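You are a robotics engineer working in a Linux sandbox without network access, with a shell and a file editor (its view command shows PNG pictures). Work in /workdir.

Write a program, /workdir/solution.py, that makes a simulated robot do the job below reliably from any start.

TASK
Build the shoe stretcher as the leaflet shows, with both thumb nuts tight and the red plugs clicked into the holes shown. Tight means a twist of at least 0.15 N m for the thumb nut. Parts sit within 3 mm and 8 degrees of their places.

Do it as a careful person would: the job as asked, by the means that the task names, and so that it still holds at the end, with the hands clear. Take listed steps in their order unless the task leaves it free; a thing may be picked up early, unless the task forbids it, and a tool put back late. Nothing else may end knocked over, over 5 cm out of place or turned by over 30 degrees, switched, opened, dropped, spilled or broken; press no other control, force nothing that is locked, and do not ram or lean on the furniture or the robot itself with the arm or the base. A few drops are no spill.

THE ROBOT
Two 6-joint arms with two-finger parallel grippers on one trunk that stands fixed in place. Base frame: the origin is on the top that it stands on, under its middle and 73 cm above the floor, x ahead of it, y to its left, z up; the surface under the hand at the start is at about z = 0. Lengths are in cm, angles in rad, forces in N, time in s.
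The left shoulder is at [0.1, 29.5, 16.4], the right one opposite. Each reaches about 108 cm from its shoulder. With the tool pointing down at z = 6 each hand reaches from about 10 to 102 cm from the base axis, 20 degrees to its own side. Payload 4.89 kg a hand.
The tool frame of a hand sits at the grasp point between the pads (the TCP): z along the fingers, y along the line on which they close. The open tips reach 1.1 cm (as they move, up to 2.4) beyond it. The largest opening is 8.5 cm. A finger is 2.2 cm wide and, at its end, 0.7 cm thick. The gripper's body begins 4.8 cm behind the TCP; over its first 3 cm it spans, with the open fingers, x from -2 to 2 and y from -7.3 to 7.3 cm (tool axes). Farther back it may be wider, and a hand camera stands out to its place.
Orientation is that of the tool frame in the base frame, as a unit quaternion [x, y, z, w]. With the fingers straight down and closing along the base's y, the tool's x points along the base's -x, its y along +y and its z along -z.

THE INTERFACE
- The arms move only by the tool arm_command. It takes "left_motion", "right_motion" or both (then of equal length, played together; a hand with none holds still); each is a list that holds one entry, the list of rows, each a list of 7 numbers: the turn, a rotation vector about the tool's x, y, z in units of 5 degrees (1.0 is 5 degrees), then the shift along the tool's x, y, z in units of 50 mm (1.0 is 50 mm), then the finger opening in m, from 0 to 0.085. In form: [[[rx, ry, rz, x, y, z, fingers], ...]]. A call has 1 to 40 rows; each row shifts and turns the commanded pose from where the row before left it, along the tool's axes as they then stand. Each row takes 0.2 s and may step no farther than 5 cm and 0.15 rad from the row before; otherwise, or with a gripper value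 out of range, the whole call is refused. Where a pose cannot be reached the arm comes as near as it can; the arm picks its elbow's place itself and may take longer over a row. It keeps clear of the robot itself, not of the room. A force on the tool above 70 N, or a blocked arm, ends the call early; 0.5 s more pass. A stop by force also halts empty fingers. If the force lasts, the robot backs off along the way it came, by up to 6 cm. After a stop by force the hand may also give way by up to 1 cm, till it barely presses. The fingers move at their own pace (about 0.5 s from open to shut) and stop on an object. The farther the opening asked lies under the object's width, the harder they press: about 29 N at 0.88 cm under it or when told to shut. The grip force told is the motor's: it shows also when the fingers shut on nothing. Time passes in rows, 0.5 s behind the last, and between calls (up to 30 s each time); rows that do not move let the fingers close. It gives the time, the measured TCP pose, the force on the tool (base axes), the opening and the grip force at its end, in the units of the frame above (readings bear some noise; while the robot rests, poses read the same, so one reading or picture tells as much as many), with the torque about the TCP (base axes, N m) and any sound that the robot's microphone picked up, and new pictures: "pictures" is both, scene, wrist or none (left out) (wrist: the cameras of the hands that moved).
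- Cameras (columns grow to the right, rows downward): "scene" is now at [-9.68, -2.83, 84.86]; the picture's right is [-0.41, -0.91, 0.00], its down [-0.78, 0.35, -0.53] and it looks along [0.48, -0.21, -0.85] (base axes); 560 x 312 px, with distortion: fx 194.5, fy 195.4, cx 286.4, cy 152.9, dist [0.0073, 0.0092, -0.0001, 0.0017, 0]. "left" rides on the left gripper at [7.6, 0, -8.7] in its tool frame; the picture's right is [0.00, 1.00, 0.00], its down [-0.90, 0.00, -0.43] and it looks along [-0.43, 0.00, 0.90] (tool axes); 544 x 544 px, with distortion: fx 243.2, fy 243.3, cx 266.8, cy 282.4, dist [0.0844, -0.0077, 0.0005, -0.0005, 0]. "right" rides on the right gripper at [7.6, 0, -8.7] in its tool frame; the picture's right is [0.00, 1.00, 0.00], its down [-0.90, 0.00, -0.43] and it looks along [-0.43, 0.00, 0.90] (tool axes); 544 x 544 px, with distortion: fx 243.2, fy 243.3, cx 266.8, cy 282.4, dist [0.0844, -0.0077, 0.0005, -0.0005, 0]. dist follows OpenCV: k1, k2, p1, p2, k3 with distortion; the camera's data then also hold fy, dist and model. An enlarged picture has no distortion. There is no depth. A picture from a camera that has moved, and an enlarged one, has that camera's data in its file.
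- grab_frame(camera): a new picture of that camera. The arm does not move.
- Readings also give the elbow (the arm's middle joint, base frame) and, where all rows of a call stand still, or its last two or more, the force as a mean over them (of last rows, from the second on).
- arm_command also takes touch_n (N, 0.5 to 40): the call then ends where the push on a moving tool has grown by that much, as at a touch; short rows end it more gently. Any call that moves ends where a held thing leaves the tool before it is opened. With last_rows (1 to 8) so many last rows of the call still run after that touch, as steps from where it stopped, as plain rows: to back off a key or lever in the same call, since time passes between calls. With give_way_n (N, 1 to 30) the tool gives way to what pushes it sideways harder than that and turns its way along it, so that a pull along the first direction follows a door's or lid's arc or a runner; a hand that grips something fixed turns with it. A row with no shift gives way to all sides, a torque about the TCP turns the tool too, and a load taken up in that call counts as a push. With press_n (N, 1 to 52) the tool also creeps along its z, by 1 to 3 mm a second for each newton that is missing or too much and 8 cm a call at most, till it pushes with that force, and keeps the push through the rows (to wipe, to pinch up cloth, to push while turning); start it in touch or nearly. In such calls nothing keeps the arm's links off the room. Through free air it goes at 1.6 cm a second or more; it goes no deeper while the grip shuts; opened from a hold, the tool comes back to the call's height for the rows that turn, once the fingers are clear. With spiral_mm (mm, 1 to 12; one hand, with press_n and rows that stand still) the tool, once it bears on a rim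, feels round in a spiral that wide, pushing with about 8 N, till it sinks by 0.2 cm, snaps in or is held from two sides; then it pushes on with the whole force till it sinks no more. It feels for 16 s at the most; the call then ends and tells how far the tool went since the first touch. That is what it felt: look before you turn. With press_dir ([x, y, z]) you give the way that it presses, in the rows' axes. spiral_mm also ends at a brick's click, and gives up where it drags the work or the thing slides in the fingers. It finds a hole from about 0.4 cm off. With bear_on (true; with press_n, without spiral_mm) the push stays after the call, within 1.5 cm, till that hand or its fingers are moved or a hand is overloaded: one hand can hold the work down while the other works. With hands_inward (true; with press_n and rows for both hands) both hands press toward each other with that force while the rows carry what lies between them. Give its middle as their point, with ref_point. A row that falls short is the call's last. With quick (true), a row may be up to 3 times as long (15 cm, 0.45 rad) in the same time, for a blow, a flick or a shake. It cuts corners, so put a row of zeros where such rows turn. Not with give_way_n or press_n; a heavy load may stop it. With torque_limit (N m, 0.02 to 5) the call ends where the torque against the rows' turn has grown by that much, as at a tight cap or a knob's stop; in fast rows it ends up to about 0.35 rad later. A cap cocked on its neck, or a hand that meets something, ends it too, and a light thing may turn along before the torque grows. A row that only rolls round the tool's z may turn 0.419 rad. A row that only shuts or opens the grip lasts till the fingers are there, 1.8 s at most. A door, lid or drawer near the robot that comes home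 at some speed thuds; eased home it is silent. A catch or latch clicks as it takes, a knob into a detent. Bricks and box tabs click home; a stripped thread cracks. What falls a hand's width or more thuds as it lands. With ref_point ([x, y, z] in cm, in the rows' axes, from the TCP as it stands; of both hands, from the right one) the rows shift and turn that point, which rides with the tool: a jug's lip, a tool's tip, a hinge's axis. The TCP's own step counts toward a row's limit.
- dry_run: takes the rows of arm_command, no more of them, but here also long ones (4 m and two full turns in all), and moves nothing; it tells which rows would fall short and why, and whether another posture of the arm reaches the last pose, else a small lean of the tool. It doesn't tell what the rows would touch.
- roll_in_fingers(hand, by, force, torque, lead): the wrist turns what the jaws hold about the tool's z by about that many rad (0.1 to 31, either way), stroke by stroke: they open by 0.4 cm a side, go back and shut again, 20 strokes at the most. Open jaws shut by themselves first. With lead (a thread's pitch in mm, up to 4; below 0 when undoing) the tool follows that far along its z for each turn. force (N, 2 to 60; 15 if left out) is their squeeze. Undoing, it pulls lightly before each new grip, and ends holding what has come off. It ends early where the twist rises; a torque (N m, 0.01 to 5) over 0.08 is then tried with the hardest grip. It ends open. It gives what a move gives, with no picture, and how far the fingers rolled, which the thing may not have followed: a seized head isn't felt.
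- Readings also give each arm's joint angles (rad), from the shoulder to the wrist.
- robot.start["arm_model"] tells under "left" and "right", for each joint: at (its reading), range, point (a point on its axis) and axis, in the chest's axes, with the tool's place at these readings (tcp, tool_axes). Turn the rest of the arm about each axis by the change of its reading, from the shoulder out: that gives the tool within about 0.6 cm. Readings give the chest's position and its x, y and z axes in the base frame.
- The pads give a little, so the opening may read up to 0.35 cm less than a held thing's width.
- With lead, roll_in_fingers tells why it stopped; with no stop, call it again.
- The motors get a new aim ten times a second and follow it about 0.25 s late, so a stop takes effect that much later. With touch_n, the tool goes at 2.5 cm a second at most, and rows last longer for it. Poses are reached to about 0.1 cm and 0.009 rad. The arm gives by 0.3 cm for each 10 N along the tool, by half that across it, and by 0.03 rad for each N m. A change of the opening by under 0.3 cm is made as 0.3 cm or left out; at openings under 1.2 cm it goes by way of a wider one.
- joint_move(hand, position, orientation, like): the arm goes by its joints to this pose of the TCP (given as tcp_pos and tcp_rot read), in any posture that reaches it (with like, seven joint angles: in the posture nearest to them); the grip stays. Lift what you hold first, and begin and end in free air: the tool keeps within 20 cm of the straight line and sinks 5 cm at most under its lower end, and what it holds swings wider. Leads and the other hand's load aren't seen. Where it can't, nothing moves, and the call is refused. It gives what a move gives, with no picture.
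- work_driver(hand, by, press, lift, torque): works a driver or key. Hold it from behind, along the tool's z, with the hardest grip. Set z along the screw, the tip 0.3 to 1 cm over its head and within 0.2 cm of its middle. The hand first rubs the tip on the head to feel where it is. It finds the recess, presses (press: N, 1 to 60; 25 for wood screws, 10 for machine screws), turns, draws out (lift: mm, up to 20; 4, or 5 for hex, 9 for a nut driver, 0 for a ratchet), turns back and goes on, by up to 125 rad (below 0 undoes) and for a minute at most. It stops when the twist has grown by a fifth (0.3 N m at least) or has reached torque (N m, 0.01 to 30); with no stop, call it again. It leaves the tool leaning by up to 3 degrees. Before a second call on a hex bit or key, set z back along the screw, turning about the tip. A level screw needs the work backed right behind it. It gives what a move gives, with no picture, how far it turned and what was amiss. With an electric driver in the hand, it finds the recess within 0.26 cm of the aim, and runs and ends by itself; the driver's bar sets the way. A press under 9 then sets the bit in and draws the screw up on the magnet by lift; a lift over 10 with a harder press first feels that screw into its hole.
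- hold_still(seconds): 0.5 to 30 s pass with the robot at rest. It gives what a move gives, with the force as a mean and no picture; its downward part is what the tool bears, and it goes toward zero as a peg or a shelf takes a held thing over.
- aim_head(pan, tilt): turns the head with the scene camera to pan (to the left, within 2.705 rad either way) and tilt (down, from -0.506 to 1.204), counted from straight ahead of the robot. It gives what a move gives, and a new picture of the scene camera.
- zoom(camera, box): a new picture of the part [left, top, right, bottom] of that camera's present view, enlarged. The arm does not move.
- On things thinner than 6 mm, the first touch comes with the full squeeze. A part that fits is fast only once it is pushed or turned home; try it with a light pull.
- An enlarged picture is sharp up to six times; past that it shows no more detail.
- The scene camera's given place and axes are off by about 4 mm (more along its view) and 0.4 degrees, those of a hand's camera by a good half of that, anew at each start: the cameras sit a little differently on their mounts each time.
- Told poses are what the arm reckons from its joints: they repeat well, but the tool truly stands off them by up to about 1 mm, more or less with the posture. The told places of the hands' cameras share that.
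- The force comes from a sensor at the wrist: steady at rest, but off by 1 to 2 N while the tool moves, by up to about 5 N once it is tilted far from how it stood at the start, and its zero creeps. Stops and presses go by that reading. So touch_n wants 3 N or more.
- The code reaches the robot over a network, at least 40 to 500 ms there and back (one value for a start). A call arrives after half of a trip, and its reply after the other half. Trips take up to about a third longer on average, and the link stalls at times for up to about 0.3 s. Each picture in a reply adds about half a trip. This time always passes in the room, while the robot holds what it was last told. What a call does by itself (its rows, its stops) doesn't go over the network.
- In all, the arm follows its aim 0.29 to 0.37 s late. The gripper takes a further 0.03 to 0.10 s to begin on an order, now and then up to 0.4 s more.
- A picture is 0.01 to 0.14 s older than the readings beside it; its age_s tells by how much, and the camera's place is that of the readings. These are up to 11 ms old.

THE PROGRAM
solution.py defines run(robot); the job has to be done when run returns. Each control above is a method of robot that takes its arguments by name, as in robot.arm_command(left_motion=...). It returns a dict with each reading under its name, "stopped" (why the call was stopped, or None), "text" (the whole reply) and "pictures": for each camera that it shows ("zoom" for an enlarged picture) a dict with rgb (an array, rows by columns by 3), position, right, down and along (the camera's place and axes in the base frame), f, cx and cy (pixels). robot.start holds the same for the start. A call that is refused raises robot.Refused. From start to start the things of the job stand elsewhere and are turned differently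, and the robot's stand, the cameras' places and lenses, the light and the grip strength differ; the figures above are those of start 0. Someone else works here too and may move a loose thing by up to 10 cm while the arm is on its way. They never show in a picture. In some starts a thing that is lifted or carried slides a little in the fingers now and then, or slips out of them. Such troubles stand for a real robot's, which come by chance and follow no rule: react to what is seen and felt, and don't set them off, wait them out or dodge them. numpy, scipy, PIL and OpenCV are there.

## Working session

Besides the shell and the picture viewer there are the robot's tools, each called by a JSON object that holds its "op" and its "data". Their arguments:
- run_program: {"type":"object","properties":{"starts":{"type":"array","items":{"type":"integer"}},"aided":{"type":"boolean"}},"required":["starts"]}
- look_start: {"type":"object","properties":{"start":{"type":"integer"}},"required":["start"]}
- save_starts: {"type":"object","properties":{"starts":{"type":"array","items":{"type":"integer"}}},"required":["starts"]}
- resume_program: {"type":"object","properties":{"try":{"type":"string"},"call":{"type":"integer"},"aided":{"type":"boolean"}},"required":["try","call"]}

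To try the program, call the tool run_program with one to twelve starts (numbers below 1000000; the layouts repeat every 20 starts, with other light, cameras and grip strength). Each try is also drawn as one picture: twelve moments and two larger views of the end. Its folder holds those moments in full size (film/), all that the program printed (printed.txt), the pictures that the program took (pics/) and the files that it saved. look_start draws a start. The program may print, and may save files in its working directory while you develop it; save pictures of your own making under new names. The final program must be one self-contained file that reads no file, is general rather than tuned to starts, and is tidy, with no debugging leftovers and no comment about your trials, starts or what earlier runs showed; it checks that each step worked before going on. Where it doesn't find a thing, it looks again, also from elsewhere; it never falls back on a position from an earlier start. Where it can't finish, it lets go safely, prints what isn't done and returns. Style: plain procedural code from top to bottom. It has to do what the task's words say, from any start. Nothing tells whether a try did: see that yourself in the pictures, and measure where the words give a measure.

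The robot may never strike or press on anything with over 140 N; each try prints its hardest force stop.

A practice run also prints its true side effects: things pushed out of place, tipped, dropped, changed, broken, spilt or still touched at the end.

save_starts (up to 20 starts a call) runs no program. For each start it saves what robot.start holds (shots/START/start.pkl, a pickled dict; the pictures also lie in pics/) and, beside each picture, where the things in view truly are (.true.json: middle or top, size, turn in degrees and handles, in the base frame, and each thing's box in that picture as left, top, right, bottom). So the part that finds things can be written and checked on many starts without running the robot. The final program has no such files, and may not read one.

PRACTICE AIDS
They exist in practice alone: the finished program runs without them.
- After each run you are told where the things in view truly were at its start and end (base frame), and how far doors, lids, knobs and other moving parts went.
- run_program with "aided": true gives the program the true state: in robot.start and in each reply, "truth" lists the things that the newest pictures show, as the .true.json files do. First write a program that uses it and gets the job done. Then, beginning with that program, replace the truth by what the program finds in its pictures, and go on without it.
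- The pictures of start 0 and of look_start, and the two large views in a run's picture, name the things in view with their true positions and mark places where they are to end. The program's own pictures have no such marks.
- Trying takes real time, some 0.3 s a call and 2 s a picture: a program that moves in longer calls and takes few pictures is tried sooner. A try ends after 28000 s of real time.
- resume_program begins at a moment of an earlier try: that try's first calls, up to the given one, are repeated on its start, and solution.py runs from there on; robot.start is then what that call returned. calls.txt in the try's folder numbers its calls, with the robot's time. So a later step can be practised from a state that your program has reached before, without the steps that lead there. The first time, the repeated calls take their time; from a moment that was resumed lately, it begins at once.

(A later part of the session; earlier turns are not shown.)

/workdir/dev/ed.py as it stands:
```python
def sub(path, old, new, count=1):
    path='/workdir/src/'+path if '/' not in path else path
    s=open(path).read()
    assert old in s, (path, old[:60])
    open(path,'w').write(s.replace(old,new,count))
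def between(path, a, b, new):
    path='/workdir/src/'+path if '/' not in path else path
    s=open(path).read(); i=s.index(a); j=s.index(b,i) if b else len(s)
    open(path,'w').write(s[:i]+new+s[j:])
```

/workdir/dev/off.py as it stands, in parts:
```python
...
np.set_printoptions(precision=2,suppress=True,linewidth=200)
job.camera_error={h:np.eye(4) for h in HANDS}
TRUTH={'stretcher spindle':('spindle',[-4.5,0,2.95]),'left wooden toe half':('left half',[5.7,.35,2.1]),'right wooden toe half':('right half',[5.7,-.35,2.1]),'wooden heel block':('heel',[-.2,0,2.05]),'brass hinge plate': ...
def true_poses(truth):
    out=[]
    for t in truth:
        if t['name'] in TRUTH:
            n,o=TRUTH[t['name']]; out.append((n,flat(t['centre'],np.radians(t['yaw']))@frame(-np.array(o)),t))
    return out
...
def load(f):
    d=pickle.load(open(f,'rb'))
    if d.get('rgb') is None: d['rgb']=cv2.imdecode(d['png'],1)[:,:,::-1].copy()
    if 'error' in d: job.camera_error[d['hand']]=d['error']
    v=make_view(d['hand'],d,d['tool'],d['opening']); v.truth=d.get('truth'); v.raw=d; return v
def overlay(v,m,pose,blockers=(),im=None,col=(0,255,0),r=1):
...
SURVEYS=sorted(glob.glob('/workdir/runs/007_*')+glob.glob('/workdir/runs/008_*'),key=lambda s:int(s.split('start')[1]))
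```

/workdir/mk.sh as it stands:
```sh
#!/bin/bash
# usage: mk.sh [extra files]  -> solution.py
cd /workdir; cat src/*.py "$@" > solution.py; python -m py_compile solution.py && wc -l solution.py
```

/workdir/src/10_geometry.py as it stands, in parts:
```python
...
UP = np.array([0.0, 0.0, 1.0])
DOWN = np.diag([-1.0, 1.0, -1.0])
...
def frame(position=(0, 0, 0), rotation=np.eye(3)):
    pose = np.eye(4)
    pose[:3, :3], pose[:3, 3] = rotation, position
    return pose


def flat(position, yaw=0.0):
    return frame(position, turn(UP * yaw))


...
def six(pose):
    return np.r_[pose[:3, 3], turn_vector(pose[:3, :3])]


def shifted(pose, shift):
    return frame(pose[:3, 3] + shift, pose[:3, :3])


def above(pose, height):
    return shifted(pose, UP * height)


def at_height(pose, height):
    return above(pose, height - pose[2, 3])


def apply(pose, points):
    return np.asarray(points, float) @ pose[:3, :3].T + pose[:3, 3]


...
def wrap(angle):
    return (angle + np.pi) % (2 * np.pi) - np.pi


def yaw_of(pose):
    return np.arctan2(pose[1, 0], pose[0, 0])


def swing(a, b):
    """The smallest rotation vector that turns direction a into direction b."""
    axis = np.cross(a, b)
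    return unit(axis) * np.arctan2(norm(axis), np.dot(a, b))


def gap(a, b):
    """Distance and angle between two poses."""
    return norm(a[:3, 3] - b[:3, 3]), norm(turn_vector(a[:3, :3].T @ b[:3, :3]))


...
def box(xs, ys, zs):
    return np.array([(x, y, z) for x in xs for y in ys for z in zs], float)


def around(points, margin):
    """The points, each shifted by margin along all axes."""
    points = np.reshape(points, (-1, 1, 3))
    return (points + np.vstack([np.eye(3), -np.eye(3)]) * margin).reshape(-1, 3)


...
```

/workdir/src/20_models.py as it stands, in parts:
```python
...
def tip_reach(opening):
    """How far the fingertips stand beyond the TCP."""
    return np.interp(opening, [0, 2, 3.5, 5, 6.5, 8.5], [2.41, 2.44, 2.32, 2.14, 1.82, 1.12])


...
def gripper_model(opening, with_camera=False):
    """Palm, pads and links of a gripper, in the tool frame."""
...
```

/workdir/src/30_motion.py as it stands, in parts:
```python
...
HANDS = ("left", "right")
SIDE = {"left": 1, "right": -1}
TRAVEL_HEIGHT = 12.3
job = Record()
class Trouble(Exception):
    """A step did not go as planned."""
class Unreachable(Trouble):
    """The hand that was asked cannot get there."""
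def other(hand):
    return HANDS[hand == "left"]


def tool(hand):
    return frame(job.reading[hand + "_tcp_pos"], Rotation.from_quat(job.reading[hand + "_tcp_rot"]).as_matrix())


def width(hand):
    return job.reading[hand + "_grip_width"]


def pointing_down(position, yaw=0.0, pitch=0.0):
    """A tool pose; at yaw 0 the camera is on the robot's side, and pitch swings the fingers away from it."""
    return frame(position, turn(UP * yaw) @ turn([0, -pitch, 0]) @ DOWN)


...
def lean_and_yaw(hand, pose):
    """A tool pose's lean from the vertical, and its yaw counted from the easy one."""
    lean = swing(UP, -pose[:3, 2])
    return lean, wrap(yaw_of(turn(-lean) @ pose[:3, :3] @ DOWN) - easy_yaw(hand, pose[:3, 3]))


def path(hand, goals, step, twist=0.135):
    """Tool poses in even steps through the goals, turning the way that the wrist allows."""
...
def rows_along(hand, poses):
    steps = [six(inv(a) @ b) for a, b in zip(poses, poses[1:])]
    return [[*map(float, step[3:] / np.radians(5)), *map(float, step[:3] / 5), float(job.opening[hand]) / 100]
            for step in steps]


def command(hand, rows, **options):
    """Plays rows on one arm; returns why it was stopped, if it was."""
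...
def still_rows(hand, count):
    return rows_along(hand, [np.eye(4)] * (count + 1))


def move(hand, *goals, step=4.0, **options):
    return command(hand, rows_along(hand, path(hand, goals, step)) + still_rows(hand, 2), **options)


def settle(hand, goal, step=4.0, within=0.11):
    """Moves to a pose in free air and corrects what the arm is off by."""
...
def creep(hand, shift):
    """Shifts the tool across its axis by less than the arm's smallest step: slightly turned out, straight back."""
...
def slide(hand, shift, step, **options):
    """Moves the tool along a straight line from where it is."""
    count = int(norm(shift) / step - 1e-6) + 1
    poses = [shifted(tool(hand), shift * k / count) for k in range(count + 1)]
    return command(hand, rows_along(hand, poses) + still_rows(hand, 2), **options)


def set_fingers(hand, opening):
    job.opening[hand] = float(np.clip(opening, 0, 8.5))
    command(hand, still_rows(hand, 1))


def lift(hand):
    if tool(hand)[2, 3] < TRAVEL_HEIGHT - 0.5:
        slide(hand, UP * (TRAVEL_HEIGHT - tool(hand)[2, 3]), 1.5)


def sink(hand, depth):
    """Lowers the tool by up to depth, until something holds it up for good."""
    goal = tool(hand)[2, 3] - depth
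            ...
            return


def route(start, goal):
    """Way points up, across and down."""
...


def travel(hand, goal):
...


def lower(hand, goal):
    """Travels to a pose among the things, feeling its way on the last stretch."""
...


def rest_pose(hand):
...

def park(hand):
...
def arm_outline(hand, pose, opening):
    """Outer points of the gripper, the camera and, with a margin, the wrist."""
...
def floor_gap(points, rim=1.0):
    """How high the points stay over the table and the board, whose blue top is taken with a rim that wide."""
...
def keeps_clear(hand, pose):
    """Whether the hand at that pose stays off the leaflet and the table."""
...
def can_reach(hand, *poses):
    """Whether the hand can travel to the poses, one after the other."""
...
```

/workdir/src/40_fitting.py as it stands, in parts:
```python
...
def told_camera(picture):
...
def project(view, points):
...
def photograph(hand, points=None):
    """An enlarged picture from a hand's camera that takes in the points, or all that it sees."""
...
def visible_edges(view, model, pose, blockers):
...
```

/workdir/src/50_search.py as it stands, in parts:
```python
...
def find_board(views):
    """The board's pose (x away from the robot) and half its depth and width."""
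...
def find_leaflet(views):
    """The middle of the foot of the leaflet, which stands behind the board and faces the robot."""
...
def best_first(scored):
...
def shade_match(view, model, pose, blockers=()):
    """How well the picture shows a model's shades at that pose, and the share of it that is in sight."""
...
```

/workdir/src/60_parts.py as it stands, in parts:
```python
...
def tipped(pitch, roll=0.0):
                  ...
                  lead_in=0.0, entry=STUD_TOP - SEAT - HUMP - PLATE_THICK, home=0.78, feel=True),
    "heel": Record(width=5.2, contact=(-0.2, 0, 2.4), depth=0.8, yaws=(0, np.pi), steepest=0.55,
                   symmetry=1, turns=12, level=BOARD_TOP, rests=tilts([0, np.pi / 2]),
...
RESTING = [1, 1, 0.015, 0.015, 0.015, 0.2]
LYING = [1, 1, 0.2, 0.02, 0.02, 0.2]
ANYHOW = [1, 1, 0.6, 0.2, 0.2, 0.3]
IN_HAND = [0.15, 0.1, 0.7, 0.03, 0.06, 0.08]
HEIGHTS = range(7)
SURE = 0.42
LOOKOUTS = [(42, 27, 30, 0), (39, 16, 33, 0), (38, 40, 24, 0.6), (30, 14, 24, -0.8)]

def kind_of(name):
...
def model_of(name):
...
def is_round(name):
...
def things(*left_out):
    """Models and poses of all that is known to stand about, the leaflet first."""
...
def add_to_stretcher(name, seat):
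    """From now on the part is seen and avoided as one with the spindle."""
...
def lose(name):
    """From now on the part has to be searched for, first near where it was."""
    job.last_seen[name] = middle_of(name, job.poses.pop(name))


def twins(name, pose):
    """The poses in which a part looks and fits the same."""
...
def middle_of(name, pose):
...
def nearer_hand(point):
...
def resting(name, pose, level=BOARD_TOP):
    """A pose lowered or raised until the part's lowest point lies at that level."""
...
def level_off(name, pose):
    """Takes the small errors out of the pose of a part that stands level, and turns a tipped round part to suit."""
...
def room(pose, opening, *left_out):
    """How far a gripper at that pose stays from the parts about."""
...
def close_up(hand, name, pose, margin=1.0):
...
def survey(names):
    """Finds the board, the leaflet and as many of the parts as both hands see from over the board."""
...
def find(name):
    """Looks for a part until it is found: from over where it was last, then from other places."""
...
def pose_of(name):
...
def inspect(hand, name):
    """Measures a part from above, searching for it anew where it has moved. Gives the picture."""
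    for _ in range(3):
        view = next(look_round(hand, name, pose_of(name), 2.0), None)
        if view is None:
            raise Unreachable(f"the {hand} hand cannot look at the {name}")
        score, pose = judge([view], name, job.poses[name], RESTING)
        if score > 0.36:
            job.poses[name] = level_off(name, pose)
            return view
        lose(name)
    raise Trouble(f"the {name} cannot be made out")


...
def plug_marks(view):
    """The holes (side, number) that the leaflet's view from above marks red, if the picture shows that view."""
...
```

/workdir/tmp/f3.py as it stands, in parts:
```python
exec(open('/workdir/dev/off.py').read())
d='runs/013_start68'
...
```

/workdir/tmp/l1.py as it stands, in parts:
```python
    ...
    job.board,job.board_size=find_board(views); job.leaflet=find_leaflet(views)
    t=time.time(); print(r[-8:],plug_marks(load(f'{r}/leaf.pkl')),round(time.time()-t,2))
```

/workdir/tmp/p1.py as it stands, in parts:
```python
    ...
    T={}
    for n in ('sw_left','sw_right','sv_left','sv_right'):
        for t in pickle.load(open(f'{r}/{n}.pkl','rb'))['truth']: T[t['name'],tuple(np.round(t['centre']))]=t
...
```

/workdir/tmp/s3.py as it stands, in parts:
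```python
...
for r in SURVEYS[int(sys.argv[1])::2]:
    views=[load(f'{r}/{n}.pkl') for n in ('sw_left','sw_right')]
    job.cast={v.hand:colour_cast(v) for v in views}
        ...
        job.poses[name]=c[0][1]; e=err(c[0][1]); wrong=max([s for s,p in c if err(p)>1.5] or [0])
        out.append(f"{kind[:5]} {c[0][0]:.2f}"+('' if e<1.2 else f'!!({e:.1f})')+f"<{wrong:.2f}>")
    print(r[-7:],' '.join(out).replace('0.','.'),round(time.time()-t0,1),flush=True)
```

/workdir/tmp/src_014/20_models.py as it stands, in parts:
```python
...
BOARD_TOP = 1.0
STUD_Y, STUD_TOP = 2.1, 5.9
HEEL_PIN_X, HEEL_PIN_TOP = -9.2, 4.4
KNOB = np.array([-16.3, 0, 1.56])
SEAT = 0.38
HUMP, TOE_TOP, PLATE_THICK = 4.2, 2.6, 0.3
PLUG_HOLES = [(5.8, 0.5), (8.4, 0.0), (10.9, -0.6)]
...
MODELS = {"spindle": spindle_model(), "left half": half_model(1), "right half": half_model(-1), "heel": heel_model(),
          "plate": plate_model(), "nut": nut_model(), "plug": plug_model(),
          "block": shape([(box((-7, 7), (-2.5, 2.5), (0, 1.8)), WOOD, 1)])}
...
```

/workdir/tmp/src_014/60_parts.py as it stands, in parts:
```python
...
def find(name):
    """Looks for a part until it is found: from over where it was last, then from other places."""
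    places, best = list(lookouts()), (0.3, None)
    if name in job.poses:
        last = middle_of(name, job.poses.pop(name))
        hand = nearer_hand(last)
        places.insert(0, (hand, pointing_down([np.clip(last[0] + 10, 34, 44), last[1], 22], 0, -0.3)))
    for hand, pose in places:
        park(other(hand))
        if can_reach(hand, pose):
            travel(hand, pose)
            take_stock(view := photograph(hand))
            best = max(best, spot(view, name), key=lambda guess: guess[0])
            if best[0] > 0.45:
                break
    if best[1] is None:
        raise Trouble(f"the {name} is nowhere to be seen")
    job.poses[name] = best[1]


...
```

View /workdir/start0/pics/000_scene.png

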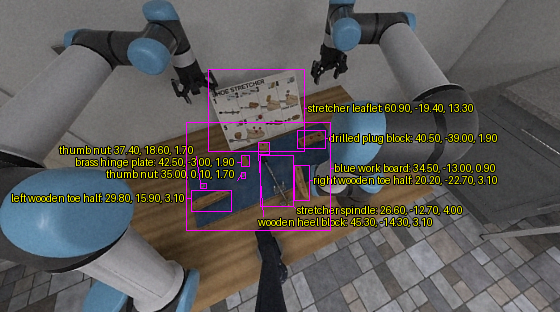

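```bash
cd /workdir && cat > src/70_handling.py <<'EOF'


# ---------------------------------------------------------------- taking and setting down

def grip_on(name, yaw, pitch=0.0):
    """A tool pose on a part, and how far the fingertips reach past the spot that they grip."""
    kind = kind_of(name)
    depth = kind.depth + 0.35 * abs(np.sin(pitch))
    return pointing_down(kind.contact, yaw, pitch) @ frame(UP * (depth - tip_reach(kind.width))), depth


def lean_of(pose):
    return norm(swing(UP, -pose[:3, 2]))


def strain(hand, pose):
    """How awkward a tool pose is for an arm."""
    return (lean_and_yaw(hand, pose)[1] / np.pi) ** 2 + lean_of(pose) ** 2


def tightness(space):
    """The cost of leaving only that much space around the gripper."""
    return 3 * max(0, 0.7 - space)


def grips(hand, name, pose, steepest):
    """The ways to hold a part as it lies: cost, the part's pose as it is then counted, tool pose on it, opening."""
    kind = kind_of(name)
    pitches = [pitch for pitch in np.arange(-9, 10) * 0.26 if abs(pitch) <= steepest]
    for twin, yaw, pitch in product(twins(name, pose), kind.yaws, pitches):
        grip, depth = grip_on(name, yaw, pitch)
        lowest = twin @ grip
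        if lean_of(lowest) > 1.15:
            continue
        floor = min(0.05, *(floor_gap(arm_outline(hand, lowest, kind.width + spare)) for spare in (0, 1.8)))
        for rise in np.array([0.05, 0.2, 0.35, 0.47]) - floor:
            if rise > 1 or depth + rise * lowest[2, 2] < 0.06:
                break
            taking = above(lowest, rise)
            spaces = [(room(taking, kind.width + spare, name), spare) for spare in (1.8, 1.1, 0.5)]
            if costs := [(1.8 - spare + tightness(space), spare) for space, spare in spaces if space > 0.02]:
                cost, spare = min(costs)
                cost += 0.6 * kind.yaws.index(yaw) + 2 * (rise + floor) + 4 * abs(taking[2, 1]) + strain(hand, taking)
                cost += sum(np.less(gap(taking, earlier), (1.5, 0.2)).all() for earlier in job.tried)
                yield cost + 2 * lean_of(taking) ** 2, twin, inv(twin) @ taking, kind.width + spare
                break


def choose_grip(hand, name, pose, goals, steepest):
    """The best way to hold a part that also brings it to one of the goals, or None."""
    plans = []
    for cost, twin, grip, opening in grips(hand, name, pose, steepest):
        ends = [goal for goal in goals if lean_of(goal @ grip) < 1.15 and keeps_clear(hand, goal @ grip)]
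        if ends := sorted(ends, key=lambda goal: strain(hand, goal @ grip))[:3]:
            plans.append((cost + 4 * lean_of(ends[0] @ grip), Record(pose=twin, grip=grip, opening=opening), ends))
    for _, plan, ends in sorted(plans, key=lambda entry: entry[0])[:14]:
        if can_reach(hand, plan.pose @ plan.grip):
            for plan.goal in ends:
                if can_reach(hand, plan.pose @ plan.grip, above(plan.goal @ plan.grip, 0.8)):
                    return plan
    return None


def check_loads():
    """Checks that the held parts are still between the fingers; if not, notes where they fell."""
    for hand, load in job.load.items():
        slipped = f"({hand} hand): the held thing left" in (job.reading["stopped"] or "")
        if load and (slipped or width(hand) < kind_of(load.name).width - 0.5):
            job.last_seen[load.name], job.load[hand] = middle_of(load.name, held(hand)), None
            raise Trouble(f"the {load.name} is not in the fingers")


def held(hand):
    """The pose of the part that a hand holds."""
    return tool(hand) @ job.load[hand].pose


def look_in_hand(hand):
    """Measures how the held part sits in the fingers; it may have slid down or pivoted there."""
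    load = job.load[hand]
    view = close_up(hand, load.name, held(hand), 0.8)
    pivot, best = flat(apply(view.tool, UP * 1.8), np.arctan2(-view.tool[0, 1], view.tool[1, 1])), (None, 0.0)
    for pitch in (0, 0.08, -0.08, 0.16, -0.16, 0.25, -0.25, 0.35, -0.35):
        start = pivot @ tipped(pitch) @ inv(pivot) @ held(hand)
        best = max(best, fit(model_of(load.name), start, [view], IN_HAND, pivot=pivot), key=lambda result: result[1])
        if best[1] > 0.65:
            break
    if best[1] < 0.35:
        raise Trouble(f"the {load.name} sits badly in the fingers")
    load.pose = inv(view.tool) @ best[0]


def take(hand, name, goals, steepest):
    """Grips a part so that it can be brought to one of the goals, and lifts it. Gives that goal."""
    kind, model = kind_of(name), model_of(name)
    first = inspect(hand, name)
    plan = choose_grip(hand, name, job.poses[name], goals, steepest)
    if not plan:
        raise Unreachable(f"the {hand} hand has no grip on the {name}")
    job.tried.append(taking := plan.pose @ plan.grip)
    job.opening[hand] = plan.opening
    tips = apply(taking, gripper_model(kind.width).corners)[:, 2].min()
    over = min(apply(plan.pose, model.corners)[:, 2].max() - tips + 0.7, 3.5)
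    lower(hand, above(taking, over))
    second = close_up(hand, name, plan.pose, 1.5)
    pose = plan.pose
    if shade_match(second, model, pose, things(name))[1] > 0.25:
        score, pose = judge([first, second], name, pose, ANYHOW)
        if min(score, judge([second], name, pose, LYING, 0.15)[0]) < LIKELY:
            raise Trouble(f"the {name} has moved")
    pose = min(twins(name, level_off(name, pose)), key=lambda twin: gap(twin, plan.pose)[1])
    taking = pose @ plan.grip
    taking = above(taking, max(0, 0.03 - floor_gap(arm_outline(hand, taking, kind.width))))
    settle(hand, above(taking, over))
    if slide(hand, UP * (taking[2, 3] - tool(hand)[2, 3]), 0.5, touch_n=6) and gap(tool(hand), taking)[0] > 0.3:
        raise Trouble(f"the fingers met something at the {name}")
    in_hand = inv(tool(hand)) @ pose
    in_hand[1, 3] -= apply(in_hand, kind.contact)[1]
    job.load[hand] = Record(name=name, pose=in_hand, origin=job.poses.pop(name))
    set_fingers(hand, kind.width - 1.2)
    slide(hand, UP * 1.5, 0.4)
    lift(hand)
    look_in_hand(hand)
    return plan.goal


def carry(hand, pose):
    """Brings the held part to a pose in free air."""
    travel(hand, pose @ inv(job.load[hand].pose))


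def let_go(hand, spare):
    job.poses[job.load[hand].name], job.load[hand] = held(hand), None
    set_fingers(hand, width(hand) + spare)
    lift(hand)


def set_down(hand, pose):
    """Lowers the held part until it rests, and lets go."""
    goal = pose @ inv(job.load[hand].pose)
    travel(hand, at_height(goal, TRAVEL_HEIGHT))
    sink(hand, TRAVEL_HEIGHT - goal[2, 3] + 0.4)
    let_go(hand, 1.2)


def free_places(name, attitude):
    """Poses in which a part could rest on the board in that attitude, the roomiest first."""
    model = model_of(name)
    others = np.vstack([apply(pose, thing.skin) for thing, pose in things(name)[1:]])[:, :2]
    spots = [apply(job.board, [x, y, 0]) for x in (-7, -2, 3) for y in range(-26, 27, 4)]
    spots.sort(key=lambda spot: 0.1 * norm(spot - [32, 0, 0]) - min(norm(others - spot[:2], axis=1).min(), 12))
    for spot, yaw in product(spots[:6], np.arange(8) * np.pi / 4):
        pose = resting(name, flat(spot, yaw) @ attitude @ frame(-model.middle))
        if norm(apply(pose, model.corners)[:, None, :2] - others, axis=2).min() > 2:
            yield pose


def lay_out(hands, name, goals):
    """Moves a part that cannot be brought to a goal as it lies, so that it lies better."""
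    kind = kind_of(name)
    for attitude, hand in product(kind.rests, hands):
        park(other(hand))
        places = list(free_places(name, attitude))
        handy = (pose for pose in places[:24] if choose_grip(hand, name, pose, goals, kind.steepest))
        with suppress(Unreachable):
            set_down(hand, take(hand, name, list(islice(handy, 10)) or places, np.pi))
            lose(name)
            return
    raise Trouble(f"neither hand can take the {name}")


def pick_up(name, goals):
    """Takes a part with whichever hand can bring it to one of the goals. Gives the hand."""
    for _ in range(3):
        hands = [nearer := nearer_hand(middle_of(name, pose_of(name))), other(nearer)]
        for hand in hands:
            with suppress(Unreachable):
                take(hand, name, goals, kind_of(name).steepest)
                return hand
        lay_out(hands, name, goals)
    raise Trouble(f"the {name} does not come to lie well")


def put_aside(hand):
    """Sets the held part down as it hangs in the fingers: on a free spot, or else where it came from."""
    load = job.load[hand]
    lift(hand)
    places = free_places(load.name, frame(rotation=held(hand)[:3, :3]))
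    set_down(hand, next((pose for pose in places if can_reach(hand, above(pose @ inv(load.pose), 1))), load.origin))


# ---------------------------------------------------------------- fitting parts to the stretcher

def locate(hand, point, others=()):
    """Measures the stretcher around a point of it. Gives the picture, or None if it does not show the stretcher."""
    view = photograph(hand, around(apply(pose_of("spindle"), point), 6.5))
    score, pose = judge([view], "spindle", job.poses["spindle"], RESTING, 0.8, others)
    if score < LIKELY:
        return None
    job.poses["spindle"] = level_off("spindle", pose)
    return view


def sight_seat(hand, seat, carrier):
    """Looks past the held part at its seat. Gives the seat's pose as the part that bears it tells it."""
    load = job.load[hand]
    for _ in range(2):
        target = job.poses["spindle"] @ seat
        hover = at_height(target @ inv(load.pose), TRAVEL_HEIGHT)
        views = [shifted(hover, (target[:3, 3] - apply(hover, [ahead, aside, 0])) * [1, 1, 0])
                 for ahead in (6, 2) for aside in (5.5, -5.5)]
        travel(hand, next((pose for pose in views if can_reach(hand, pose)), hover))
        blockers = [(model_of(load.name), held(hand))]
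        if view := locate(hand, seat[:3, 3], blockers):
            spindle, base = job.poses["spindle"], job.seats.get(carrier, np.eye(4))
            blockers += [(model_of(name), spindle @ pose) for name, pose in job.seats.items() if name != carrier]
            pose, _ = fit(MODELS[carrier], spindle @ base, [view], [0.1, 0.1, 0.02, 0.005, 0.005, 0.015],
                          blockers + things("spindle"), 0.12)
            return level_off(carrier, pose) @ inv(base) @ seat
        inspect(other(hand), "spindle")
        park(other(hand))
    raise Trouble("the stretcher cannot be made out")


def align(hand, point, target):
    """Creeps until a point of the held part is straight over the target."""
    for _ in range(8):
        error = (target - apply(held(hand), point)) * [1, 1, 0]
        if norm(error) < 0.04:
            return
        creep(hand, error * 0.6)


def press(hand, forces, **options):
    """Presses straight down with one force after the other, until a click is heard."""
    for force in forces:
        if not job.clicked:
            downward = [float(value) for value in -tool(hand)[2, :3]]
            command(hand, still_rows(hand, 5), press_n=force, press_dir=downward, **options)


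def put_on(hand, seat, carrier):
    """Brings the held part over its seat (a pose on the spindle) and lowers it on, as far as it goes freely."""
    load = job.load[hand]
    kind = kind_of(load.name)

    def awkward(twin):
        pose = job.poses["spindle"] @ twin @ inv(load.pose)
        return strain(hand, pose) + tightness(room(above(pose, 0.5), kind.width + 0.8))

    for miss in [(0, 0), (0, 0), (0.15, 0), (-0.15, 0), (0, 0.15), (0, -0.15)]:
        chosen = next((twin for twin in sorted(twins(load.name, seat), key=awkward)
                       if can_reach(hand, above(job.poses["spindle"] @ twin @ inv(load.pose), 0.8))), None)
        if chosen is None:
            raise Trouble(f"the {hand} hand cannot reach the seat of the {load.name}")
        target = sight_seat(hand, chosen, carrier)
        carry(hand, above(target, kind.entry + 1.5))
        look_in_hand(hand)
        hover = above(target, kind.entry + 0.3 + 0.9 * np.sin(lean_of(tool(hand))))
        for _ in range(3):
            settle(hand, hover @ inv(load.pose))
            look_in_hand(hand)
            if gap(held(hand), hover)[1] < (0.06 if is_round(load.name) else 0.014):
                break
        align(hand, UP * kind.lead_in, target[:3, 3] + [*miss, 0])
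        sink(hand, held(hand)[2, 3] - target[2, 3] + 0.2)
        if kind.feel and held(hand)[2, 3] - target[2, 3] > kind.home:
            press(hand, [8], spiral_mm=4)
        height = held(hand)[2, 3] - target[2, 3]
        if height < kind.home:
            return
        slide(hand, UP * (kind.entry + 0.6 - height), 0.4)
    raise Trouble(f"the {load.name} does not go on")


def is_seated(name, seat, play=0.0, slack=1.0):
    """Whether a part, as last seen, sits on its seat or at most play above it."""
    pose = pose_of(name)
    pose = inv(pose_of("spindle") @ seat) @ pose
    offset = middle_of(name, pose) - model_of(name).middle
    angle = norm(swing(UP, pose[:3, 2])) if is_round(name) else min(norm(six(twin)[3:]) for twin in twins(name, pose))
    return norm(offset - UP * np.clip(offset[2], 0, play)) < 0.28 * slack and angle < 0.1 * slack


def place(name, seat, spare, play=0.0, forces=(), carrier="spindle"):
    """Fetches a part, lowers and presses it onto its seat and lets go, unless it is there already. Gives the hand."""
    if job.retries:
        lose(name)
    if is_seated(name, seat, play, 2 if is_round(name) else 1):
        hand = nearer_hand(middle_of(name, job.poses[name]))
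        inspect(hand, "spindle")
        return hand
    job.clicked = False
    hand = pick_up(name, twins(name, job.poses["spindle"] @ seat))
    put_on(hand, seat, carrier)
    if forces and lean_of(tool(hand)) < 0.2:
        press(hand, forces)
        slide(hand, UP * 0.1, 0.1)
    let_go(hand, spare)
    return hand


def check_seat(hand, name, seat, play=0.0):
    """Looks whether a part sits on its seat, or at most play above it."""
    for look_again in (True, False):
        job.poses[name] = above(job.poses["spindle"] @ seat, play / 2)
        if view := locate(hand, middle_of(name, seat)):
            score, job.poses[name] = judge([view], name, above(job.poses["spindle"] @ seat, play / 2), SEATED, 0.6)
            if score > LIKELY and is_seated(name, seat, play):
                return
        if look_again:
            inspect(hand, "spindle")
    raise Trouble(f"the {name} does not sit in its place")


def press_on(hand, point, forces):
    """Presses on a point of the stretcher with shut fingers. Gives how far above it they stayed."""
    job.opening[hand] = 0.0
    poses = [job.poses["spindle"] @ pointing_down(point + UP * tip_reach(0), yaw) for yaw in np.arange(4) * np.pi / 2]
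    pose = min(poses, key=lambda pose: strain(hand, pose) + tightness(room(above(pose, 0.8), 0.0)))
    lower(hand, above(pose, 1.5))
    sink(hand, 2)
    press(hand, forces)
    height = tool(hand)[2, 3] - pose[2, 3]
    slide(hand, UP, 0.3)
    job.opening[hand] = 6.0
    lift(hand)
    return height
EOF
cat > src/80_task.py <<'EOF'


# ---------------------------------------------------------------- the steps of the leaflet

PARTS = ["spindle", "left half", "right half", "plate", "nut 1", "nut 2", "heel", "plug 1", "plug 2", "plug 3"]
THREAD = 0.8


def find_parts():
    survey(["block", *sorted(PARTS, key=lambda name: -model_of(name).radius)])
    for name in PARTS:
        pose_of(name)


def spindle_place():
    """Where on the board the stretcher has room to be built, toe to the right; None if it can stay where it is."""
    loose = np.vstack([apply(pose, model.skin) for model, pose in things("spindle")[1:]])
    footprint = np.vstack([box((BUTT_X, -3), (-1.6, 1.6), [0]), box((-2, TOE_X), (-4.4, 4.4), [0])])

    def cost(pose):
        x, y, _ = apply(inv(pose), loose).T
        space = min(np.hypot(np.maximum(abs(x - middle) - length, 0), np.maximum(abs(y) - wide, 0)).min()
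                    for middle, length, wide in [(5.5, 8, 4.4), (5, 2, 6.5), (-9.2, 2.5, 4.5), (-16, 2.3, 3.5)])
        overhang = (np.abs(apply(inv(job.board) @ pose, footprint)[:, :2]) - job.board_size).max()
        askew = wrap(yaw_of(pose) - yaw_of(job.board) + np.pi / 2)
        return (2 * max(0, 1.8 - space) ** 2 + 5 * max(0, overhang + 1) + 4 * askew ** 2 + 5000 * (1 - pose[2, 2])
                + 0.01 * (pose[0, 3] - 30) ** 2 + 0.003 * (pose[1, 3] + 4) ** 2)

    places = [job.board @ flat([x, y, BOARD_TOP], askew - np.pi / 2)
              for x in np.arange(-10, 8, 1.0) for y in np.arange(-16, 17, 1.5) for askew in np.arange(-3, 4) * 0.12]
    best = min(places, key=cost)
    return None if cost(job.poses["spindle"]) < cost(best) + 1.5 else best


def lay_spindle():
    if job.retries:
        lose("spindle")
        find("spindle")
    goal = spindle_place()
    if goal is not None:
        hand = pick_up("spindle", [goal])
        carry(hand, shifted(held(hand), (middle_of("spindle", goal) - middle_of("spindle", held(hand))) * [1, 1, 0]))
        set_down(hand, goal)
        job.poses["spindle"] = goal
        inspect(hand, "spindle")
        if gap(job.poses["spindle"], goal)[0] > 2:
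            raise Trouble("the spindle is not where it was to be laid")


def fit_half(name, side):
    """The toe is turned out by a hair on the way down, so that it clears the brass wedge."""
    seat = frame([0, side * STUD_Y, SEAT])
    hand = place(name, seat @ flat([0, 0, 0], side * 0.009), 0.35)
    if press_on(hand, apply(seat, [5.6, side * 0.2, TOE_TOP]), [12]) > 0.28:
        raise Trouble(f"the {name} does not go down onto its front pin")
    check_seat(hand, name, seat)
    add_to_stretcher(name, seat)


def fit_plate():
    seat = frame([0, 0, SEAT + HUMP])
    check_seat(place("plate", seat, 0.8), "plate", seat)
    add_to_stretcher("plate", seat)


def hold_knob():
    """The left hand grips the spindle's knob, leaning away from the studs."""
    inspect("left", "spindle")
    poses = [job.poses["spindle"] @ pointing_down(KNOB, yaw, pitch) @ frame([0, 0, 0.6 - tip_reach(3)])
             for yaw, pitch in [(0, 0.4), (np.pi, -0.5), (0, 0.25), (np.pi, -0.3), (np.pi, 0)]]
    grip = next((pose for pose in poses if room(pose, 4.4, "spindle") > 0.2 and can_reach("left", pose)), None)
    if grip is None:
        raise Trouble("the knob cannot be held")
    job.opening["left"] = 4.4
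    lower("left", above(grip, 3))
    settle("left", above(grip, 3))
    if slide("left", -UP * 3, 0.5, touch_n=6):
        raise Trouble("the fingers met something at the knob")
    set_fingers("left", 2.2)
    if not 2.5 < width("left") < 3.4:
        raise Trouble("the knob is not in the fingers")


def run_down():
    """The right hand rolls the nut between its fingers until that stops turning."""
    for _ in range(6):
        job.reading = job.robot.roll_in_fingers(hand="right", by=31, force=15, torque=0.25, lead=1.0)
        if "twist" in (job.reading["stopped"] or ""):
            return
    raise Trouble("the nut does not come to a stop")


def twist_tight():
    """The right hand twists the nut on in small steps until its wrist feels well over the twist that is asked."""
    set_fingers("right", 1.1)
    for _ in range(12):
        command("right", rows_along("right", [np.eye(4), flat([0, 0, 0], 0.035)]) + still_rows("right", 3))
        if job.reading["right_wrist_torque"][2] > 0.23:
            return
    raise Trouble("the nut does not get tight")


def fit_nut(name, side):
    """Starts a nut on its stud; the right hand tightens it while the left one holds the knob."""
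    seat = frame([0, side * STUD_Y, SEAT + HUMP + PLATE_THICK])
    check_seat(place(name, seat, 0.9, THREAD), name, seat, THREAD)
    hold_knob()
    grip, _ = grip_on(name, 0)
    poses = [twin @ grip for twin in twins(name, job.poses["spindle"] @ seat)]
    seated = min(poses, key=lambda pose: strain("right", pose) + tightness(room(pose, 3.3, name)))
    job.opening["right"] = 3.3
    travel("right", at_height(seated, TRAVEL_HEIGHT))
    check_seat("right", name, seat, THREAD)
    pose = shifted(seated, job.poses[name][:3, 3] - (seated @ inv(grip))[:3, 3])
    settle("right", above(pose, 1.5))
    if slide("right", -UP * 1.5, 0.5, touch_n=6):
        raise Trouble(f"the fingers met something at {name}")
    run_down()
    slide("right", UP * ((job.poses["spindle"] @ seat @ grip)[2, 3] - tool("right")[2, 3]), 0.3, touch_n=6)
    twist_tight()
    for hand, opening in [("right", 3.3), ("left", 4.4)]:
        set_fingers(hand, opening)
        lift(hand)
    check_seat("right", name, seat)
    add_to_stretcher(name, seat)


def fit_heel():
    seat = frame([HEEL_PIN_X, 0, SEAT])
    check_seat(place("heel", seat, 1.2, forces=[10]), "heel", seat)
    add_to_stretcher("heel", seat)


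def fit_plug(name, side, number):
    """A plug is pushed home in the grip; where the hand leans or that fails, with the fingertips."""
    x, y = PLUG_HOLES[number]
    seat, play, forces = frame([x, side * (STUD_Y + y), SEAT + TOE_TOP]), 0.6, (10, 20, 30, 40, 50)
    hand = place(name, seat, 0.9, play, forces, "left half" if side > 0 else "right half")
    if not job.clicked:
        check_seat(hand, name, seat, play)
        press_on(hand, apply(seat, [0, 0, 1.34]), forces)
    if not job.clicked:
        raise Trouble(f"{name} does not click in")
    check_seat(hand, name, seat)
    add_to_stretcher(name, seat)


def clear_hands():
    """Sets down what the hands hold, lets go and lifts them clear."""
    for hand in HANDS:
        with suppress(Exception):
            if job.load[hand]:
                put_aside(hand)
        with suppress(Exception):
            if job.load[hand]:
                sink(hand, tool(hand)[2, 3])
                let_go(hand, 1.2)
        if job.reading[hand + "_grasp_force"] > 5:
            set_fingers(hand, width(hand) + 0.9)
        lift(hand)


def attempt(step, *details):
    """Does a step, starting it afresh after a trouble."""
    for retries in range(8):
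        job.retries = retries
        try:
            return step(*details)
        except Exception as trouble:
            print(f"{step.__name__}: {trouble}")
            clear_hands()
    raise Trouble(f"{step.__name__} failed again and again")


def begin(robot):
    job.robot, job.reading, job.clicked = robot, robot.start, False
    job.opening, job.load = dict.fromkeys(HANDS, 8.5), dict.fromkeys(HANDS)
    job.cast, job.camera_error = {}, dict.fromkeys(HANDS, np.eye(4))
    job.mount = {hand: inv(tool(hand)) @ told_camera(robot.start["pictures"][hand]) for hand in HANDS}
    job.arm_base = {hand: np.array(robot.start["arm_model"][hand]["point"][0][:2]) for hand in HANDS}
    job.poses, job.last_seen, job.tried, job.seats, job.stretcher = {}, {}, [], {}, MODELS["spindle"]
    for hand in HANDS:
        move(hand, at_height(tool(hand), 38), pointing_down([42, SIDE[hand] * 27, 38]))


def run(robot):
    begin(robot)
    try:
        for hand in ("right", "left"):
            attempt(tune_camera, hand)
        attempt(find_parts)
        marks = attempt(read_leaflet)
        attempt(lay_spindle)
        attempt(fit_half, "left half", 1)
        attempt(fit_half, "right half", -1)
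        attempt(fit_plate)
        attempt(fit_nut, "nut 1", 1)
        attempt(fit_nut, "nut 2", -1)
        attempt(fit_heel)
        for number, mark in enumerate(marks, 1):
            attempt(fit_plug, f"plug {number}", *mark)
        print("The stretcher is built.")
    except Trouble as trouble:
        print(f"Stopped, as {trouble}. Not fitted: {', '.join(name for name in PARTS[1:] if name not in job.seats)}.")
    for hand in HANDS:
        move(hand, *route(tool(hand), rest_pose(hand)))
EOF
python - <<'EOF'
import sys; sys.path.insert(0,'/workdir/dev')
from ed import *
sub('60_parts.py','''SURE = 0.42
''','''LIKELY, SURE = 0.33, 0.42
''')
sub('60_parts.py','''IN_HAND = [''','''SEATED = [0.1, 0.1, 0.4, 0.04, 0.04, 0.05]
IN_HAND = [''')
sub('60_parts.py','''    job.last_seen[name] = middle_of(name, job.poses.pop(name))
''','''    if name in job.poses:
        job.last_seen[name] = middle_of(name, job.poses.pop(name))
''')
sub('60_parts.py','if score > 0.36:','if score > LIKELY:')
sub('60_parts.py','depth=0.8, yaws=(0, np.pi), steepest=0.55','depth=0.8, yaws=(0, np.pi, np.pi / 2, -np.pi / 2), steepest=0.55')
EOF
cat > dev/debug.py <<'EOF'

# ================================================================ development hooks
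import builtins, pickle, time, os, traceback, sys
_log=open('log.txt','w')
def log(*a): builtins.print(*a,file=_log,flush=True)
def print(*a):
    builtins.print(*a); log('PRINT',*a); e=sys.exc_info()[1]
    if e is not None and not isinstance(e,Trouble): log(traceback.format_exc())
np.set_printoptions(precision=2,suppress=True,linewidth=200)
def ps(p): return 'None' if p is None else f"{p[:3,3].round(2)} yaw {np.degrees(yaw_of(p)):.1f} lean {np.degrees(swing(UP,p[:3,2]*np.sign(p[2,2])))[:2].round(1)}{' FLIP' if p[2,2]<0 else ''}"
def ds(p): v=six(p); return f"{v[:3].round(2)} {np.degrees(v[3:]).round(1)}"
DBG=Record(n=0,calls=0,truth={},pics=0,save=True,quiet=0,t0=time.time(),known={},dry=0)
try: DBG.start=int(os.getcwd().split('start')[-1].split('_')[0])
except Exception: DBG.start=0
class Spy:
    def __init__(s,r): s.r=r; s.start=r.start; s.Refused=r.Refused; s.note(r.start)
    def note(s,o):
        if o.get('truth'): DBG.last_truth=o['truth']
    def __getattr__(s,name):
        def f(**k):
            DBG.calls+=1; o=getattr(s.r,name)(**k); s.note(o)
            if name=='zoom': return o
            if name=='dry_run':
                DBG.dry+=1
                if 'fall short' in o['text']: log(f'   #{DBG.calls} dry',o['text'][:130].replace('\n',' '))
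                return o
            hs=[h for h in HANDS if h+'_motion' in k or k.get('hand')==h]
            opt={a:(np.round(b,2).tolist() if a=='press_dir' else b) for a,b in k.items() if 'motion' not in a}
            for h in hs:
                q=frame(o[h+'_tcp_pos'],Rotation.from_quat(o[h+'_tcp_rot']).as_matrix())
                log(f"   #{DBG.calls} t{o['t']:.0f} {h[0].upper()} {name if name!='arm_command' else len(k[h+'_motion'][0])} {opt or ''} {q[:3,3]} y{np.degrees(yaw_of(q[:3,:3]@DOWN)):.1f} F{o.get(h+'_mean force') or o[h+'_force']} T{o[h+'_wrist_torque']} w{o[h+'_grip_width']} g{o[h+'_grasp_force']}",(o['stopped'] or '').replace('the force on the tool changed by as much as was asked','TOUCH').split(';')[0][:160])
            extra=[l for l in o['text'].split('\n') if not any(l.startswith(p) for p in ('t:','left_','right_','chest','head','truth','left joints','right joints','stopped in row'))]
            if extra: log('      >',' | '.join(extra)[:500])
            return o
        return f
_make_view=make_view
def make_view(hand,picture,tool_pose,opening):
    v=_make_view(hand,picture,tool_pose,opening); DBG.pics+=1; v.id=DBG.pics; v.rgb=picture['rgb']
    v.raw=dict(picture,hand=hand,opening=opening,tool=tool_pose,mount=job.mount[hand],error=job.camera_error[hand].copy(),truth=getattr(DBG,'last_truth',None),
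        state={k:getattr(job,k,None) for k in ('poses','seats','cast','board','board_size','leaflet','load','last_seen','arm_base')})
    if DBG.save:
        r=dict(v.raw); r['rgb']=None; r['png']=cv2.imencode('.jpg',v.rgb[:,:,::-1],[cv2.IMWRITE_JPEG_QUALITY,97,cv2.IMWRITE_JPEG_SAMPLING_FACTOR,cv2.IMWRITE_JPEG_SAMPLING_FACTOR_444])[1]; pickle.dump(r,open(f'v{v.id:03d}.pkl','wb'))
    return v
def overlay(v,m,pose,blockers=(),text=''):
    im=v.rgb[:,:,::-1].copy()
    for u in project(v,apply(pose,m.point[visible_edges(v,m,pose,blockers)])): cv2.circle(im,(int(round(u[0])),int(round(u[1]))),1,(0,255,0),-1)
    cv2.putText(im,text,(4,16),0,0.5,(0,255,255)); return im
TRUTH={'stretcher spindle':('spindle',[-4.5,0,2.95]),'left wooden toe half':('left half',[5.7,.35,2.1]),'right wooden toe half':('right half',[5.7,-.35,2.1]),'wooden heel block':('heel',[-.2,0,2.05]),'brass hinge plate':('plate',[0,0,.15]),'thumb nut':('nut',[0,0,.7]),'red bunion plug':('plug',[0,0,.2])}
def truth_of(v,kind,p):
    c=[(np.array(t['centre'])-apply(p,TRUTH[t['name']][1]),t) for t in v.raw['truth'] or [] if TRUTH.get(t['name'],[0])[0]==kind]
    if not c: return ''
    d,t=min(c,key=lambda a:norm(a[0])); return f" | true-fit {d.round(2)} yaw {t['yaw']} tilt {t['tilt']}"
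def note_fit(tag,model,pose,p,q,views,blockers):
    name=([n for n,m in MODELS.items() if m is model]+['spindle'])[0]; DBG.n+=1
    log(f'  {tag}{DBG.n:03d} v{[v.id for v in views]} {name} q {q:.2f} {ps(p)} | moved {ds(inv(pose)@p)}'+truth_of(views[-1],name,p))
    if DBG.save: cv2.imwrite(f'f{DBG.n:03d}.jpg',np.hstack([overlay(v,model,p,blockers,f'{DBG.n} {name} {q:.2f}') for v in views[:3]]),[cv2.IMWRITE_JPEG_QUALITY,85])
_fit=fit
def fit(model,pose,views,spread,blockers=(),*a,**k):
    p,q=_fit(model,pose,views,spread,blockers,*a,**k)
    if not DBG.quiet: note_fit('fit',model,pose,p,q,views,blockers)
    return p,q
_judge=judge
def judge(views,name,pose,spread,reach=0.9,others=()):
    DBG.quiet+=1
    try: q,p=_judge(views,name,pose,spread,reach,others)
    finally: DBG.quiet-=1
    if not DBG.quiet: note_fit('jdg',model_of(name),pose,p,q,views,[*things(name),*others])
    return q,p
_search=search
def search(views,name,*a):
    DBG.quiet+=1; t=time.time()
    try: r=_search(views,name,*a)
    finally: DBG.quiet-=1
    log(f'  search v{[v.id for v in views]} {name} ({time.time()-t:.0f}s):',' ; '.join(f'{s:.2f} {ps(p)}' for s,p in r[:3]),truth_of(views[-1],name.rstrip(' 123'),r[0][1]) if r else '')
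    if r and len(views)>1: note_fit('best',model_of(name),r[0][1],r[0][1],r[0][0],views,things(name))
    return r
def _traced(f):
    def g(*a,**k):
        log(f'== {f.__name__}',*[x for x in a if isinstance(x,(str,int))],f'[{time.time()-DBG.t0:.0f}s]'); r=f(*a,**k)
        if r is not None and not isinstance(r,Record): log(f'   <- {f.__name__}',ps(r) if getattr(r,'shape',0)==(4,4) else str(r).replace('\n','')[:150] if f.__name__!='calibrate' else f'{ds(job.camera_error[a[0]])} {ps(r[0])} misfit {r[1]:.2f}')
        return r
    g.__name__=f.__name__; return g
for _n in 'survey read_leaflet tune_camera calibrate lay_spindle spindle_place fit_half fit_plate fit_nut fit_heel fit_plug take put_on find inspect check_seat press_on hold_knob run_down twist_tight set_down clear_hands lay_out sight_seat put_aside poke'.split():
    if _n in globals(): globals()[_n]=_traced(globals()[_n])
_run=run
def run(robot):
    try: _run(Spy(robot))
    except Exception: log(traceback.format_exc()); raise
    finally: log('END',f'[{time.time()-DBG.t0:.0f}s]',DBG.calls,'calls',DBG.dry,'dry')

_choose=choose_grip
def choose_grip(hand,name,pose,*a):
    r=_choose(hand,name,pose,*a)
    log(f'   choose_grip {hand} {name} at {ps(pose)} ->', r and f'tool {ps(r.pose@r.grip)} open {r.opening:.1f} goal tool {ps(r.goal@r.grip)}')
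    return r
EOF
cat > dev/quick.py <<'EOF'

def fit_nut(name, side):
    log('== fit_nut (quick)',name)
    seat = frame([0, side * STUD_Y, SEAT + HUMP + PLATE_THICK])
    check_seat(place(name, seat, 0.9, THREAD), name, seat, THREAD)
    add_to_stretcher(name, above(seat, 0.6))
EOF
python - <<'EOF'
import sys; sys.path.insert(0,'/workdir/dev')
from ed import *
sub('/workdir/dev/off.py','''job.camera_error={h:np.eye(4) for h in HANDS}
''','''job.camera_error={h:np.eye(4) for h in HANDS}; job.cast={}; job.retries=0; job.tried=[]; job.last_seen={}
def restore(v):
    st=v.raw['state']; job.board,job.board_size,job.leaflet=st['board'],st['board_size'],st['leaflet']
    job.stretcher=MODELS['spindle']; job.seats={}; job.poses={}
    for n,s in st['seats'].items(): job.poses[n]=s; add_to_stretcher(n,s)
    job.poses=dict(st['poses']); job.load=st['load']
    if st.get('arm_base'): job.arm_base=st['arm_base']
''')
sub('/workdir/dev/off.py','''    v=make_view(d['hand'],d,d['tool'],d['opening']);''','''    if 'last_seen' in d.get('state',{}): job.cast.update(d['state']['cast'])
    v=make_view(d['hand'],d,d['tool'],d['opening']); v.rgb=d['rgb'];''')
EOF
./mk.sh dev/debug.py
cat > tmp/s4.py <<'EOF'
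# survey on saved wide pictures with the real search()
import sys
exec(open('/workdir/dev/off.py').read())
for r in SURVEYS[int(sys.argv[1])::2]:
    job.cast={}
    views=[load(f'{r}/{n}.pkl') for n in ('sv_left','sv_right')]
    job.board,job.board_size=find_board(views); job.leaflet=find_leaflet(views); job.poses={}; job.stretcher=MODELS['spindle']
    TP=[x for v in views for x in true_poses(v.truth)]
    t0=time.time(); out=[str(plug_marks(load(f'{r}/leaf.pkl'))==[(1,0),(-1,1),(1,2)])]
    for name in ["block",*sorted(PARTS,key=lambda name:-model_of(name).radius)]:
        kind=name.rstrip(' 123'); m=MODELS[kind]
        c=best_first([g for v in views for g in search([v],name,[np.eye(4)],[kind_of(name).level],LYING)])
        def err(p): return min([norm(apply(p,m.middle)-apply(tp,m.middle))+(kind not in('nut','plug'))*abs(wrap((yaw_of(p)-yaw_of(tp))*(1+(kind=='plate'))))*3 for k,tp,_ in TP if k==kind] or [0])
        if not c: out.append(name+' none'); continue
        job.poses[name]=c[0][1]; e=err(c[0][1]); wrong=max([s for s,p in c if err(p)>1.5] or [0])
        out.append(f"{kind[:5]} {c[0][0]:.2f}"+('' if e<1.2 else f'!!({e:.1f})')+f"<{wrong:.2f}>")
    print(r[-7:],job.board_size.round(0),' '.join(out).replace('0.','.'),round(time.time()-t0,1),flush=True)
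EOF
ls runs/007_start0 | head -20; (OMP_NUM_THREADS=1 python tmp/s4.py 0 > tmp/o0.txt 2>&1 & OMP_NUM_THREADS=1 python tmp/s4.py 1 > tmp/o1.txt 2>&1; wait); cat tmp/o0.txt tmp/o1.txt
```

```text
1768 solution.py
calls.txt
film
film.png
leaf.pkl
leaf.png
pics
printed.txt
solution.py
sv_left.pkl
sv_left.png
sv_right.pkl
sv_right.png
sw_left.pkl
sw_left.png
sw_right.pkl
sw_right.png
_start0 [14. 37.] True block .47<.00> spind .51<.13> left  .55<.25> right .47<.23> heel .68<.43> plate .64<.31> nut .60<.26> nut .49<.26> plug .86<.00> plug .80<.00> plug .72<.00> 3.7
_start2 [15. 37.] True block .55<.00> spind .49<.14> left  .58<.25> right .57<.20> heel .56<.37> plate .64<.36> nut .50<.24> nut .48<.24> plug .87<.00> plug .84<.00> plug .83<.00> 3.6
_start4 [14. 37.] True block .37<.00> spind .59<.17> left  .36<.26> right .63<.24> heel .56<.38> plate .57<.33> nut .62<.30> nut .50<.30> plug .89<.00> plug .88<.00> plug .85<.00> 3.9
_start6 [15. 37.] True block .63<.00> spind .44<.14> left  .52<.26> right .59<.18> heel .63<.48> plate .57<.32> nut .71<.29> nut .54<.29> plug .89<.00> plug .84<.00> plug .83<.00> 4.3
_start9 [15. 37.] True block .42<.00> spind .40<.11> left  .24!!(48.6)<.24> right .18!!(29.7)<.18> heel .65<.41> plate .67<.34> nut .63<.30> nut .61<.30> plug .90<.00> plug .88<.00> plug .00<.00> 4.2
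start11 [14. 37.] True block .48<.00> spind .53<.21> left  .56<.26> right .61<.20> heel .58<.37> plate .70<.31> nut .56<.37> nut .55<.37> plug .87<.00> plug .83<.00> plug .76<.00> 4.3
start13 [14. 37.] True block .65<.00> spind .49<.11> left  .50<.25> right .63<.24> heel .61<.46> plate .70<.34> nut .62<.35> nut .52<.35> plug .89<.00> plug .87<.00> plug .85<.00> 4.1
start15 [14. 37.] True block .35<.00> spind .53<.20> left  .39<.23> right .49<.19> heel .49<.38> plate .76<.37> nut .54<.40> nut .49<.40> plug .87<.00> plug .85<.00> plug .75<.00> 4.3
start17 [14. 37.] True block .27<.00> spind .50<.13> left  .49<.28> right .57<.17> heel .67<.36> plate .71<.43> nut .46<.33> nut .33!!(3.0)<.33> plug .83<.00> plug .77<.00> plug .74<.00> 4.0
start19 [14. 37.] True block .37<.00> spind .23<.13> left  .21!!(59.8)<.21> right .19!!(29.5)<.19> heel .29!!(22.5)<.29> plate .72<.34> nut .54<.36> nut .50<.36> plug .86<.00> plug .83<.00> plug .00<.00> 4.2
art1021 [14. 37.] True block .35<.00> spind .56<.15> left  .59<.26> right .65<.20> heel .71<.45> plate .76<.38> nut .59<.36> nut .56<.36> plug .91<.00> plug .90<.00> plug .87<.00> 3.9
_start1 [14. 37.] True block .55<.00> spind .35<.13> left  .46<.24> right .55<.19> heel .67<.38> plate .70<.32> nut .59<.34> nut .53<.34> plug .87<.00> plug .85<.00> plug .82<.00> 3.9
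_start3 [14. 37.] True block .41<.00> spind .44<.22> left  .24!!(5.5)<.24> right .16!!(22.4)<.16> heel .66<.42> plate .65<.33> nut .56<.34> nut .54<.34> plug .85<.00> plug .46<.00> plug .00<.00> 4.2
_start5 [14. 37.] True block .30<.00> spind .29<.11> left  .27!!(55.7)<.27> right .20!!(13.5)<.20> heel .44<.34> plate .59<.31> nut .66<.28> nut .48<.28> plug .86<.00> plug .80<.00> plug .00<.00> 4.1
_start7 [14. 37.] True block .64<.00> spind .58<.21> left  .56<.32> right .64<.24> heel .67<.50> plate .52<.31> nut .56<.33> nut .52<.33> plug .90<.00> plug .87<.00> plug .77<.00> 4.1
start10 [14. 37.] True block .31<.00> spind .45<.18> left  .50<.25> right .61<.23> heel .60<.49> plate .73<.32> nut .55<.40> nut .51<.40> plug .92<.00> plug .90<.00> plug .80<.00> 4.3
start12 [14. 37.] True block .39<.00> spind .49<.16> left  .26!!(74.4)<.26> right .52<.18> heel .57<.51> plate .64<.33> nut .57<.37> nut .47<.37> plug .90<.00> plug .88<.00> plug .86<.00> 3.9
start14 [14. 37.] True block .60<.00> spind .60<.23> left  .52<.25> right .53<.19> heel .57<.37> plate .64<.29> nut .59<.31> nut .53<.31> plug .87<.00> plug .73<.00> plug .71<.00> 3.6
start16 [14. 37.] True block .29<.00> spind .47<.23> left  .28!!(74.7)<.28> right .56<.17> heel .54<.48> plate .67<.31> nut .56<.38> nut .53<.38> plug .90<.00> plug .89<.00> plug .88<.00> 4.2
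start18 [14. 37.] True block .36<.00> spind .47<.11> left  .27!!(54.7)<.27> right .55<.16> heel .72<.51> plate .78<.34> nut .61<.38> nut .57<.38> plug .91<.00> plug .91<.00> plug .79<.00> 3.8
start28 [14. 37.] False block .53<.00> spind .49<.08> left  .53<.24> right .55<.22> heel .57<.40> plate .68<.30> nut .54<.28> nut .54<.28> plug .86<.00> plug .85<.00> plug .77<.00> 4.2
art5042 [14. 37.] True block .51<.00> spind .54<.12> left  .61<.26> right .59<.22> heel .64<.39> plate .64<.30> nut .55<.27> nut .48<.27> plug .89<.00> plug .85<.00> plug .85<.00> 3.6
```

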